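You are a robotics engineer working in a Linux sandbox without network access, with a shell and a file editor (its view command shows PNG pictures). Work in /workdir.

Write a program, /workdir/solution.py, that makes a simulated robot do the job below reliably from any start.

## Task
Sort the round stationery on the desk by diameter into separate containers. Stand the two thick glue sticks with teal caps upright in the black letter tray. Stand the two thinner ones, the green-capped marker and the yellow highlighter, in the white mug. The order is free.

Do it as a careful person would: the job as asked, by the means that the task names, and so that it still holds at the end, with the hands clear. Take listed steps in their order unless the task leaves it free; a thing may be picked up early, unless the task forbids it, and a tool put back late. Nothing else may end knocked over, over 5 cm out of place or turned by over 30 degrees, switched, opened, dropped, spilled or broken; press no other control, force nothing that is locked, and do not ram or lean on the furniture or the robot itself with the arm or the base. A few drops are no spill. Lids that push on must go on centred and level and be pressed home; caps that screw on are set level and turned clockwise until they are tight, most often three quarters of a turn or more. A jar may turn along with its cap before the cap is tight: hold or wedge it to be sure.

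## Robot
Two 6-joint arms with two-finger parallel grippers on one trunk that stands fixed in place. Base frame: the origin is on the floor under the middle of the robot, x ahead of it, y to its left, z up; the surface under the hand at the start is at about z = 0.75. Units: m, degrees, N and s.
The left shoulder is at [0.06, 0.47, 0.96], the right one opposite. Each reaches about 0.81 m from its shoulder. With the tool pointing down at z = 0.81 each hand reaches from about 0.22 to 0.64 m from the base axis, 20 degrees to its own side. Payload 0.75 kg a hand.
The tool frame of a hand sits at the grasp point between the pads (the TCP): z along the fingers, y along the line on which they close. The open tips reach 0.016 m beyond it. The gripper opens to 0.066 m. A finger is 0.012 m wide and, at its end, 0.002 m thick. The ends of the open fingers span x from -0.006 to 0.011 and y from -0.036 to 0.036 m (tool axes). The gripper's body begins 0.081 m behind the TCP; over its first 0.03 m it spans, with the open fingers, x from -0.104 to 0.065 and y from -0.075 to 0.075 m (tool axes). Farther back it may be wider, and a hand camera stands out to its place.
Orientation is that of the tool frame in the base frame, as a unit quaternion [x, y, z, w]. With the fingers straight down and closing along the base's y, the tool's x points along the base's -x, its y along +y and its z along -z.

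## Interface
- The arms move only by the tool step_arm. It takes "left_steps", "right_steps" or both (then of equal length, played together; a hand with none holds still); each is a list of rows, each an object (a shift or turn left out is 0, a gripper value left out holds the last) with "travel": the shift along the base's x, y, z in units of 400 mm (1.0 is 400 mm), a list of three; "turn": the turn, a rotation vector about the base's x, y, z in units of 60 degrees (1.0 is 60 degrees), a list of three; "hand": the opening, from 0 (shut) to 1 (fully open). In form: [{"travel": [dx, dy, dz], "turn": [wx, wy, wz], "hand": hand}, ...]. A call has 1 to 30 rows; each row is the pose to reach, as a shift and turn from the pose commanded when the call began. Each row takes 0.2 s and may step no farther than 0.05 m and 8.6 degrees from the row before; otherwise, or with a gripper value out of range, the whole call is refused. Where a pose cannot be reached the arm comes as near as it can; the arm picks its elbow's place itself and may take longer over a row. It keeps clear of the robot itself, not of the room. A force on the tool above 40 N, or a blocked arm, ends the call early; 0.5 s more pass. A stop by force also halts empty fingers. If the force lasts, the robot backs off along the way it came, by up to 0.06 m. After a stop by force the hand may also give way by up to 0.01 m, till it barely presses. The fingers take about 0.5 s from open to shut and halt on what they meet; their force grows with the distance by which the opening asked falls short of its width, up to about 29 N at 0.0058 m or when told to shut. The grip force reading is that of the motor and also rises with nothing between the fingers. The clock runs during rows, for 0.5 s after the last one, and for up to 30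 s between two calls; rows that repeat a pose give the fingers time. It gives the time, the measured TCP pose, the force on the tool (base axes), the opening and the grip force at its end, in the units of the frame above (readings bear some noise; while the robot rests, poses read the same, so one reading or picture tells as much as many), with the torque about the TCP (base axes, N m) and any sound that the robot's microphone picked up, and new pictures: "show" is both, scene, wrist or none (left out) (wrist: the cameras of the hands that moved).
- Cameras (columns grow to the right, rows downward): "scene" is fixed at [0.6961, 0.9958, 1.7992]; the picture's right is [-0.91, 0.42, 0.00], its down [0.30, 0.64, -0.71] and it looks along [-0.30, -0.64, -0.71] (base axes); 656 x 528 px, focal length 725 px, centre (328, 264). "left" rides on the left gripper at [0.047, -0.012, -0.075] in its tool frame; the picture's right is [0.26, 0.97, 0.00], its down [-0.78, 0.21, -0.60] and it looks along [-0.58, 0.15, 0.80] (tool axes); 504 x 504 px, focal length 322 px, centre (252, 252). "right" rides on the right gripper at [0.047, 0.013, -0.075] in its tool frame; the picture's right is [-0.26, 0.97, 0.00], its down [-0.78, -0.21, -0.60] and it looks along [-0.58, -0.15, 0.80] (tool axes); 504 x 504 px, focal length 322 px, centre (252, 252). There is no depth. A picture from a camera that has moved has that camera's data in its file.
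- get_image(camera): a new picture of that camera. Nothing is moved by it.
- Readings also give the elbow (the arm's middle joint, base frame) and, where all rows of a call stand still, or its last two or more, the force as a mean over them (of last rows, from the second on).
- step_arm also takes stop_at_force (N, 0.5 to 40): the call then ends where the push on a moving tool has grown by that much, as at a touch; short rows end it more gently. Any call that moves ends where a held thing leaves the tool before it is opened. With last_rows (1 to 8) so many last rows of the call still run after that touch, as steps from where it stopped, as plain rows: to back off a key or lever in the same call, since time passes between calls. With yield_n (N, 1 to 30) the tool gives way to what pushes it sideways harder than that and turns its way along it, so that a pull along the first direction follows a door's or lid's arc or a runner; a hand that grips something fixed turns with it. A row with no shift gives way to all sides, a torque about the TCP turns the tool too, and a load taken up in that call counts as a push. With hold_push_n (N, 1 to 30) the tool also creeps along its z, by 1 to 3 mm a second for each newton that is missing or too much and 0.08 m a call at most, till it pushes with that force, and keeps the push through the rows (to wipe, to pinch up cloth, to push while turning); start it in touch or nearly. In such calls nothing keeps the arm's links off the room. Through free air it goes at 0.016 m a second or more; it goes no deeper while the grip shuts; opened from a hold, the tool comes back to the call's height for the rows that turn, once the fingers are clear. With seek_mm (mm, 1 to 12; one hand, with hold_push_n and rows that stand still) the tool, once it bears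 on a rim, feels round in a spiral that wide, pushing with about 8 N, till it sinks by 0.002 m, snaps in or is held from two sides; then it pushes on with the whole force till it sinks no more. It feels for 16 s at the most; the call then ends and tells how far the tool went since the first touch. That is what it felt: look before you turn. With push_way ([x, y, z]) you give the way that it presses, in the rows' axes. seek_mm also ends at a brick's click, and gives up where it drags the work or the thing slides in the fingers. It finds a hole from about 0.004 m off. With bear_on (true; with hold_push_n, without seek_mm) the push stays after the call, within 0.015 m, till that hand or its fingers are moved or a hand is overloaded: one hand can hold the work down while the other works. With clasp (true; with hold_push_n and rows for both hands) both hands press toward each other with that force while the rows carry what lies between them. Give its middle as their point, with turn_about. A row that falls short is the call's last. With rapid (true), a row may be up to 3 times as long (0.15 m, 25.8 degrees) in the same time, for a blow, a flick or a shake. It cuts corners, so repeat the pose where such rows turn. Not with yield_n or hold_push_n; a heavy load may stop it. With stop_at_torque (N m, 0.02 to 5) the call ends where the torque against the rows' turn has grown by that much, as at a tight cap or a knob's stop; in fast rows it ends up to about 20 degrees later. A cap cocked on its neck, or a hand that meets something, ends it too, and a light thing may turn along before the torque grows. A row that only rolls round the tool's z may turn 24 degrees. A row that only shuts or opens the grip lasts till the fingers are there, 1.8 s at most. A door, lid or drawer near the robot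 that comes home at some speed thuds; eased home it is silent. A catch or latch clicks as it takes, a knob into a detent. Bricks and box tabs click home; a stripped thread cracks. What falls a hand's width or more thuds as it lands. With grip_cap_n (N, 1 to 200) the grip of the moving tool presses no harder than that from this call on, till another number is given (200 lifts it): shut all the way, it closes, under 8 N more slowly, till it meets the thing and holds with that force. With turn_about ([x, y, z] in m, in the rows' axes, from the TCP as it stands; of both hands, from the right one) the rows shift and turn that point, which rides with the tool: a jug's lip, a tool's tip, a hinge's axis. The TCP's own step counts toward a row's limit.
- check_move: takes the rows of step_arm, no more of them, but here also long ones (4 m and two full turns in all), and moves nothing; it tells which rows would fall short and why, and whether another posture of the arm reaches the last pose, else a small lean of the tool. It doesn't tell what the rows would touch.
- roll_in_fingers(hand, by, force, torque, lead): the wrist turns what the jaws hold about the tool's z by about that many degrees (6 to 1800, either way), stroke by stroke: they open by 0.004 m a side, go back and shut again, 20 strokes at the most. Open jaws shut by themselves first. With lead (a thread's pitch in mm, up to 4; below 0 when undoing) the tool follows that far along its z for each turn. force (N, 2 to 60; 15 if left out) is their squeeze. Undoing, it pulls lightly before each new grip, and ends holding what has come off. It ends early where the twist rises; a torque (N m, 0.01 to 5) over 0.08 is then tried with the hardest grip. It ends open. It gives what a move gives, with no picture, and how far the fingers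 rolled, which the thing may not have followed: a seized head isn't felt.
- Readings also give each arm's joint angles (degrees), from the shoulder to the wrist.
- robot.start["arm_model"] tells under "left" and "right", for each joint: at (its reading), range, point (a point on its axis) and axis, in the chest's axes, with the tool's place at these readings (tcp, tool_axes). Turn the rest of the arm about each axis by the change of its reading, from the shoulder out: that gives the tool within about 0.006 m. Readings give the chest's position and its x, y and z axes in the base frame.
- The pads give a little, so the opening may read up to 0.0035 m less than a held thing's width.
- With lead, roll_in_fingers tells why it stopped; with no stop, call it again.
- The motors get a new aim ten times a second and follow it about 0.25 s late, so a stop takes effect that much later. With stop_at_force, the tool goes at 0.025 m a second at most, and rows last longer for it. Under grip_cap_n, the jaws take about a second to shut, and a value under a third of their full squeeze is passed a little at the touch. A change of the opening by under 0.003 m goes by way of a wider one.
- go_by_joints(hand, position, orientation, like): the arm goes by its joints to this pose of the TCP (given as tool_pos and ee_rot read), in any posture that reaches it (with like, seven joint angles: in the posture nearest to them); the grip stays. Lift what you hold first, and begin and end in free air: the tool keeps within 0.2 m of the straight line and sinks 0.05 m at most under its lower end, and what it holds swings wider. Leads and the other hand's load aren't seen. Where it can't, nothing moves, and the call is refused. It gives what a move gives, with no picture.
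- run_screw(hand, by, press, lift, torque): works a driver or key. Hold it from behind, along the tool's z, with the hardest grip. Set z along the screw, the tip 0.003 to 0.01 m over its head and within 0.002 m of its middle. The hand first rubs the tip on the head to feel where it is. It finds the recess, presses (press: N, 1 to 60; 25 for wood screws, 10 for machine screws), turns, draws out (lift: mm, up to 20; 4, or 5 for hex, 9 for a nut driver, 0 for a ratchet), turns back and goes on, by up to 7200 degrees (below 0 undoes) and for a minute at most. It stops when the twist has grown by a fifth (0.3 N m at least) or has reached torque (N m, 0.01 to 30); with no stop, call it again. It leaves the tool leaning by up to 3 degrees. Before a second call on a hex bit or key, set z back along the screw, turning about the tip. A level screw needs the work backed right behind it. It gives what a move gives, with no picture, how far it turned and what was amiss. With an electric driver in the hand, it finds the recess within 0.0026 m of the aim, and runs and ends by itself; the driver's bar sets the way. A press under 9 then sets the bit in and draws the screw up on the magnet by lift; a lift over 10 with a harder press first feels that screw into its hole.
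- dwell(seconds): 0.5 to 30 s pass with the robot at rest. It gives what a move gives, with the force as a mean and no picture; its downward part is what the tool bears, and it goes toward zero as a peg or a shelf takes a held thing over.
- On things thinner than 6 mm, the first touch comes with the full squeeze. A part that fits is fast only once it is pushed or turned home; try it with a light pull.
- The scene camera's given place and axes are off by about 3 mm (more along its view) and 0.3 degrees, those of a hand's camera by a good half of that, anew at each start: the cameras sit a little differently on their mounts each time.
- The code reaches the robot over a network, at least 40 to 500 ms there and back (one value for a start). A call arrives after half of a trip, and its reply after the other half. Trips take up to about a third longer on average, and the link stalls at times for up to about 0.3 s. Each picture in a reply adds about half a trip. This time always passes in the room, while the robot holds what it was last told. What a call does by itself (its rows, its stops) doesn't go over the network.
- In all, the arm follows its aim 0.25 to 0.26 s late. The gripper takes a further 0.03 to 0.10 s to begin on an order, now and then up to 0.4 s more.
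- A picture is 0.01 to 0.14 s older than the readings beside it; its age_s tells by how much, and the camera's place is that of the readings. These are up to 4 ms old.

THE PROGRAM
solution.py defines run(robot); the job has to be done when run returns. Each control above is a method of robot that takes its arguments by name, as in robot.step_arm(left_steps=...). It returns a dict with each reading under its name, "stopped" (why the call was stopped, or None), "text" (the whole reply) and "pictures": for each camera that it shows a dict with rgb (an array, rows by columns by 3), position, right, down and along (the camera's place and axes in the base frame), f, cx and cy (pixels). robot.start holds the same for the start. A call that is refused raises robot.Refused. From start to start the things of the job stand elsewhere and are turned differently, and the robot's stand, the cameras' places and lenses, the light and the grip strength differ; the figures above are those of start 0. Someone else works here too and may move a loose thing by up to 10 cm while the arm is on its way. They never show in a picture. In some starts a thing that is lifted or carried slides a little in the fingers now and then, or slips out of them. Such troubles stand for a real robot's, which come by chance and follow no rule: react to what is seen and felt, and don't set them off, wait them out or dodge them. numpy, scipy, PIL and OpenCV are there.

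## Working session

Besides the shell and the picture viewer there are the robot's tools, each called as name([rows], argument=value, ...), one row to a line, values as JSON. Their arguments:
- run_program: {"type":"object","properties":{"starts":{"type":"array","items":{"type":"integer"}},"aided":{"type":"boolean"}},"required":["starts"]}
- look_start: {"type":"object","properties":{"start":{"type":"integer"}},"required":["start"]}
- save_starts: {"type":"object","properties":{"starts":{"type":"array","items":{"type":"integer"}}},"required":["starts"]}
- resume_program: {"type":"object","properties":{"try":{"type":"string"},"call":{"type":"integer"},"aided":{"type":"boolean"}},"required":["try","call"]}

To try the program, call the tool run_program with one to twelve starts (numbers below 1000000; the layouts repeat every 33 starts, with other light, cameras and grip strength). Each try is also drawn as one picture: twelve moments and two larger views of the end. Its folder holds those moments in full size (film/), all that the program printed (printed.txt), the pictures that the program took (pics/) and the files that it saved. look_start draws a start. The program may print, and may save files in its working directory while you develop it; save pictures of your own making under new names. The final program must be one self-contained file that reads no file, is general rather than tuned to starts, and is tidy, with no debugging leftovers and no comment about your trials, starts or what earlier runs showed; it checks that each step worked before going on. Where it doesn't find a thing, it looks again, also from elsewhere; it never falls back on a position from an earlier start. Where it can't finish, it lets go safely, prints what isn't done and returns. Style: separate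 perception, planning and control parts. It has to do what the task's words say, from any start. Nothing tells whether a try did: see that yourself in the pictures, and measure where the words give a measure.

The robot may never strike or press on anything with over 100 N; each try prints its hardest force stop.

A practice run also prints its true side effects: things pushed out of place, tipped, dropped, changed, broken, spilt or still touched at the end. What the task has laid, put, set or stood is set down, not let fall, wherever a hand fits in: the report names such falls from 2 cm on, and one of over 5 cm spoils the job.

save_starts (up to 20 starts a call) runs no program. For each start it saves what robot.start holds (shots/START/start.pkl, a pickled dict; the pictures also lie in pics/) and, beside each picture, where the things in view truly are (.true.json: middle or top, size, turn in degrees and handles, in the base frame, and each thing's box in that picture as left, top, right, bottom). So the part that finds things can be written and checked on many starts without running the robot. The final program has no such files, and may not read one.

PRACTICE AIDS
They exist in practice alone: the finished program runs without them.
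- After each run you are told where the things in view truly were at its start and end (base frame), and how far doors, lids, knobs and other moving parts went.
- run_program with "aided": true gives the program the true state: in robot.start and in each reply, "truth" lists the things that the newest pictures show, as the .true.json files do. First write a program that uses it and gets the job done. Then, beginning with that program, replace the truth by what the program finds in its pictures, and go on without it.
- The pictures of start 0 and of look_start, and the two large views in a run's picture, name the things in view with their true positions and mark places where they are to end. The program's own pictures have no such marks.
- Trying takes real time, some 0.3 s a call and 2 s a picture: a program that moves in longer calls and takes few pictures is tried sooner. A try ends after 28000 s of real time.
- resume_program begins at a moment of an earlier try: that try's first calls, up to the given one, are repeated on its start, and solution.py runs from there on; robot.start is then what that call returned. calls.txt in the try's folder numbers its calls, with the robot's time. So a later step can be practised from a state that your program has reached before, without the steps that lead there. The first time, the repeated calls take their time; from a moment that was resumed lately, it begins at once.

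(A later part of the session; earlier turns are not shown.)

```bash
cd /workdir; wc -l solution.py; head -95 runs/005_start0/printed.txt | cut -c1-170
```

```text
1626 solution.py
 [0] look 6s mug:2,-4,1S mar:1,-3,0S hig:4,-5,0S fir:3,-4,0S sec:3,-2,0S let:23,2,0S mon:4,1,0S
 [5] look 12s mug:5,-3,1LRS mar:4,-2,0S hig:6,-4,0LRS fir:6,-2,1LRS sec:6,-1,1RS let:20,2,0LRS mon:6,-2,0RS
[6] PICK first glue stick left cost 1.8 tilt 22 q [ 46  35  73  18  57 -52] route 1 open 46 at [409   3 832]
 [8] look 1s mug:5,-3,1LR mar:4,-1,0S hig:5,-4,0RS fir:6,-2,1LRS sec:5,0,1RS#2 let:16,1,0S mon:5,-3,0RS
 [10] glide x2 miss 1.5mm 0.3deg
 [11] look 1s mug:5,-3,1LR mar:3,-1,0S hig:5,-5,0RS fir:5,-2,1LRS sec:5,-1,1RS#3 let:16,1,0S mon:5,-3,0RS
 [14] glide x3 miss 0.3mm 0.5deg
 [15] look 1s mug:4,-3,1LRS mar:3,-1,0S hig:5,-5,0RS fir:5,-2,1LR sec:4,-1,0S#4 let:15,1,0S mon:5,-3,0RS
 [17] glide x1 miss 5.8mm 0.5deg
 [18] look 1s mug:4,-3,1RS mar:2,-1,0S hig:5,-5,0RS fir@4,-2,0L sec:3,-2,0RS#4 let:15,1,0S mon:5,-3,0RS
[18] SET first glue stick left cost 0.5 tilt 21 q [  3  -2 113  23  69 -96] route 1 open 44 at [388 379 835]
   held [13.4  0.3 31.4] -158.7 width 24.0
 [20] look 13s mug:4,-3,1LRS mar:2,-2,0S hig:5,-5,0RS fir@8,-1,1L sec:3,-2,0RS#4 let:13,1,0LRS mon:5,-3,0RS
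 [21] glide x1 miss 1.4mm 0.4deg
 [22] look 12s mug:4,-2,1LRS mar:39,78,0S#2 hig:5,-4,0RS fir@6,-1,1L sec:4,-1,0LRS#4 let:24,3,0S#2 mon:5,-2,0RS
the letter tray is not where it was
 [23] glide x1 miss 1.4mm 0.7deg
 [24] look 11s mug:4,-3,1LRS mar:3,-1,0S#3 hig:5,-4,0RS fir@6,-1,2L sec:4,-1,0RS#4 let:24,3,0S#2 mon:5,-3,0RS
[24] SET first glue stick left cost 0.3 tilt 21 q [  2   0 111  23  70 -96] route 1 open 44 at [398 381 836]
   held [13.5  0.3 31.4] -158.5 width 24.0
 [26] look 13s mug:4,-3,1LRS mar:3,-1,0#3 hig:5,-4,0RS fir@6,-1,1L sec:4,-1,0RS#4 let:24,3,0RS#2 mon:5,-3,0RS
 [27] glide x1 miss 1.7mm 0.3deg
 [28] look 12s mug:4,-3,1LRS mar:3,-1,0S#3 hig:5,-4,0RS fir@6,-1,1L sec:4,-1,0RS#4 let:24,3,0S#2 mon:5,-3,0RS
 [32] glide x4 miss 2.0mm 0.5deg
 [33] look 16s mug:5,-3,1LRS mar:45,88,0S#4 hig:5,-5,0RS fir@7,-1,2L sec:4,-1,0RS#4 let:24,3,0S#3 mon:6,-3,0RS
the letter tray is not where it was
 [34] glide x1 miss 9.8mm 1.2deg
 [35] look 12s mug:5,-3,1LRS mar:45,88,0#4 hig:5,-5,0RS fir@7,-1,1L sec:4,-1,0RS#4 let:24,3,0S#3 mon:6,-3,0RS
[35] SET first glue stick left cost 0.3 tilt 20 q [  3   0 111  22  70 -95] route 1 open 44 at [398 381 836]
   held [12.7  0.3 31.6] -159.5 width 24.0
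 [37] look 14s mug:5,-3,1LRS mar:45,88,0#4 hig:5,-5,0RS fir@6,-2,1L sec:4,-1,0RS#4 let:24,3,0S#3 mon:6,-3,0RS
 [38] glide x1 miss 1.6mm 0.7deg
 [39] look 16s mug:4,-3,1LRS mar:38,78,0S#5 hig:5,-5,0RS fir@6,-1,1L sec:4,-1,0RS#4 let:24,3,0S#3 mon:6,-3,0RS
 [43] glide x4 miss 2.3mm 0.4deg
 [44] look 13s mug:4,-3,1LRS mar:38,78,0S#5 hig:5,-5,0RS fir@6,-1,2L sec:4,-1,0RS#4 let:24,3,0S#3 mon:5,-3,0RS
 [48] glide x4 miss 1.9mm 0.1deg
 [50] glide x1 miss 14.1mm 2.3deg
 [51] look 14s mug:5,-3,1LRS mar:38,78,0S#5 hig:5,-4,0RS fir:6,0,3L sec:4,-1,0LRS#4 let:24,4,0S#4 mon:6,-3,0RS
 [54] look 9s mug:5,-3,1LRS mar:4,-1,0S#6 hig:5,-4,0RS fir:5,1,4LS sec:4,-1,0LRS#4 let:8,0,0LRS#5 mon:6,-3,0RS
[55] PICK second glue stick left cost 2.0 tilt 0 q [ 51  30  77   0  73 -99] route 1 open 46 at [368  91 831]
 [57] look 1s mug:5,-3,1RS mar:4,0,0LS#6 hig:5,-5,0RS fir:5,0,3S sec:4,-1,0LRS#4 let:8,0,0S#5 mon:5,-3,0RS
 [58] glide x1 miss 1.3mm 0.1deg
 [59] look 1s mug:5,-3,1RS mar:4,-1,0LS#6 hig:5,-5,0RS fir:5,0,3S sec:4,-1,0LRS#4 let:8,0,0S#5 mon:5,-3,0RS
 [63] glide x4 miss 1.3mm 0.6deg
 [64] look 2s mug:5,-3,1RS mar:4,0,0LS#6 hig:5,-5,0RS fir:5,0,3S sec:4,-1,0#4 let:8,0,0S#5 mon:5,-3,0RS
 [66] glide x1 miss 1.4mm 0.6deg
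 [67] look 1s mug:5,-3,1LRS mar:4,-1,0S#6 hig:5,-5,0RS fir:5,0,3S sec@4,-1,0#4 let:8,0,0RS#5 mon:5,-3,0RS
[67] SET second glue stick left cost 1.5 tilt -0 q [ 29   0 108   0  72 -75] route 1 open 44 at [358 302 836]
   held [ 3.9  0.  34.4] 179.6 width 23.6
 [69] look 2s mug:5,-3,1LRS mar:4,-1,0L#6 hig:5,-5,0RS fir:5,0,3S sec@4,0,0#4 let:8,-1,0LRS#5 mon:5,-3,0RS
 [70] glide x1 miss 1.2mm 0.7deg
 [71] look 2s mug:5,-3,1RS mar:4,-1,0L#6 hig:5,-5,0RS fir:5,0,3S sec@5,-1,1#4 let:8,-1,0RS#5 mon:5,-3,0RS
 [75] glide x4 miss 1.8mm 0.4deg
 [76] look 1s mug:5,-3,1RS mar:4,-1,0L#6 hig:5,-5,0RS fir:5,0,3S sec@6,-1,1#4 let:8,-1,0RS#5 mon:5,-3,0RS
 [80] glide x4 miss 1.6mm 0.2deg
 [82] glide x1 miss 10.3mm 1.7deg
 [83] look 1s mug:4,-3,1RS mar:4,-1,0L#6 hig:5,-4,0RS fir:5,0,2S sec:5,0,3LS#4 let:7,0,0RS#5 mon:5,-2,0RS
[86] PICK highlighter right cost 3.6 tilt 38 q [ -10    4  127 -131  -52   69] route 1 open 39 at [ 442 -315  767]
 [89] look 2s mug:4,-3,1LS mar:4,0,0RS#6 hig:5,-3,0LRS fir:4,0,2S sec:5,1,3S#4 let:7,0,0LS#5 mon:5,-2,0RS
 [90] glide x1 miss 1.1mm 0.1deg
 [91] look 1s mug:4,-3,1LS mar:3,0,0S#6 hig:5,-3,0LRS fir:4,0,2S sec:5,1,3S#4 let:7,0,0LS#5 mon:5,-2,0RS
 [95] glide x4 miss 1.4mm 0.2deg
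 [96] look 1s mug:4,-3,1LS mar:3,0,0S#6 hig:5,-3,0LRS fir:4,0,2S sec:5,1,3S#4 let:7,0,0LS#5 mon:5,-2,0RS
 [98] glide x1 miss 2.5mm 0.1deg
 [99] look 1s mug:4,-3,1LRS mar:3,0,0S#6 hig@5,-2,0RS fir:4,0,2S sec:5,1,3S#4 let:7,0,0LS#5 mon:5,-2,0RS
[99] SET highlighter right cost 2.3 tilt -48 q [ 60  19  91 -52  54 -94] route 2 open 27 at [417 -95 864]
   held [-27.6   0.   34.2] 127.3 width 15.7
a move was refused: it found no way there; nothing moved
 [101] look 1s mug:4,-3,1LRS mar:3,0,0S#6 hig@4,-2,0RS fir:4,0,2S sec:5,1,3S#4 let:7,0,0LS#5 mon:4,-2,0RS
[101] SET highlighter right cost 2.3 tilt -48 q [ 60  19  91 -52  54 -94] route 2 open 27 at [417 -95 864]
   held [-27.5   0.   33.9] 127.3 width 15.7
a move was refused: it found no way there; nothing moved
 [103] look 1s mug:4,-3,1LRS mar:3,0,0S#6 hig@4,-2,0RS fir:4,0,2S sec:5,1,3S#4 let:7,0,0LS#5 mon:4,-2,0RS
[103] SET highlighter right cost 2.3 tilt -48 q [ 60  19  91 -52  54 -94] route 2 open 27 at [418 -95 864]
   held [-27.4   0.   33.8] 127.3 width 15.7
a move was refused: it found no way there; nothing moved
 [106] look 2s mug:4,-3,1LRS mar:3,-1,0S#6 hig@3,-2,-1LRS^75 fir:4,0,2S sec:4,1,3S#4 let:7,0,0LS#5 mon:5,-1,0RS
[106] SET highlighter right cost 2.2 tilt -48 q [ 60  19  91 -52  54 -94] route 1 open 27 at [418 -95 863]
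   held [-27.    0.   32.4] 127.5 width 15.7
a move was refused: it found no way there; nothing moved
 [108] look 2s mug:4,-3,1LRS mar:3,-1,0S#6 hig@4,-3,0LRS^75 fir:-2,8,-36S#2 sec:4,0,3S#4 let:6,0,0LS#5 mon:5,-1,0RS
[108] SET highlighter right cost 2.2 tilt -48 q [ 60  19  91 -52  54 -94] route 1 open 27 at [418 -95 862]
   held [-26.8  -0.   32.2] 127.6 width 15.7
a move was refused: it found no way there; nothing moved
 [110] look 2s mug:4,-3,1LRS mar:3,-1,0S#6 hig@4,-2,0LRS^75 fir:-2,8,-36S#2 sec:4,1,3S#4 let:6,0,0LS#5 mon:5,-1,0RS
[110] SET highlighter right cost 2.2 tilt -48 q [ 60  19  91 -52  54 -94] route 1 open 27 at [418 -95 862]
   held [-26.9  -0.   32.1] 127.6 width 15.7
a move was refused: it found no way there; nothing moved
 [112] look 1s mug:4,-3,1LRS mar:3,-1,0S#6 hig@4,-2,0LRS^75 fir:-2,8,-36S#2 sec:4,1,3S#4 let:6,0,0LS#5 mon:5,-1,0RS
[112] SET highlighter right cost 2.3 tilt -48 q [ 60  19  91 -52  54 -94] route 1 open 27 at [418 -95 862]
   held [-26.9  -0.   32.1] 127.6 width 15.7
a move was refused: it found no way there; nothing moved
 [114] look 1s mug:4,-2,1LRS mar:3,-1,0S#6 hig@4,-2,-1LRS^75 fir:-2,8,-36S#2 sec:4,1,3S#4 let:6,0,0LS#5 mon:5,-1,0RS
[114] SET highlighter right cost 2.3 tilt -48 q [ 61  25  82 -50  69 -86] route 1 open 27 at [418 -95 862]
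   held [-26.8  -0.   32. ] 127.6 width 15.7
```

View /workdir/runs/005_start0/film.png

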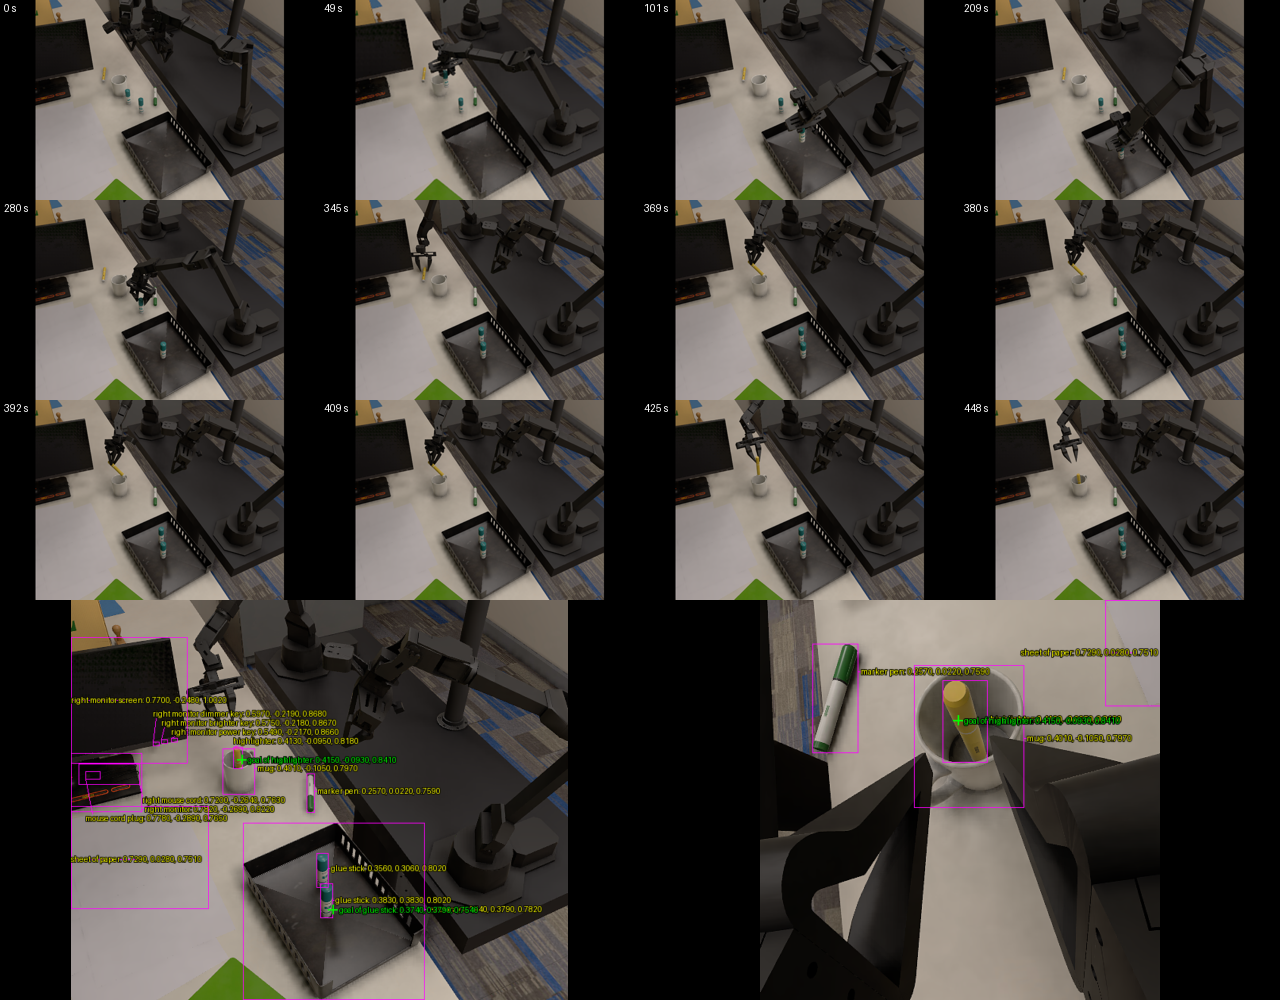

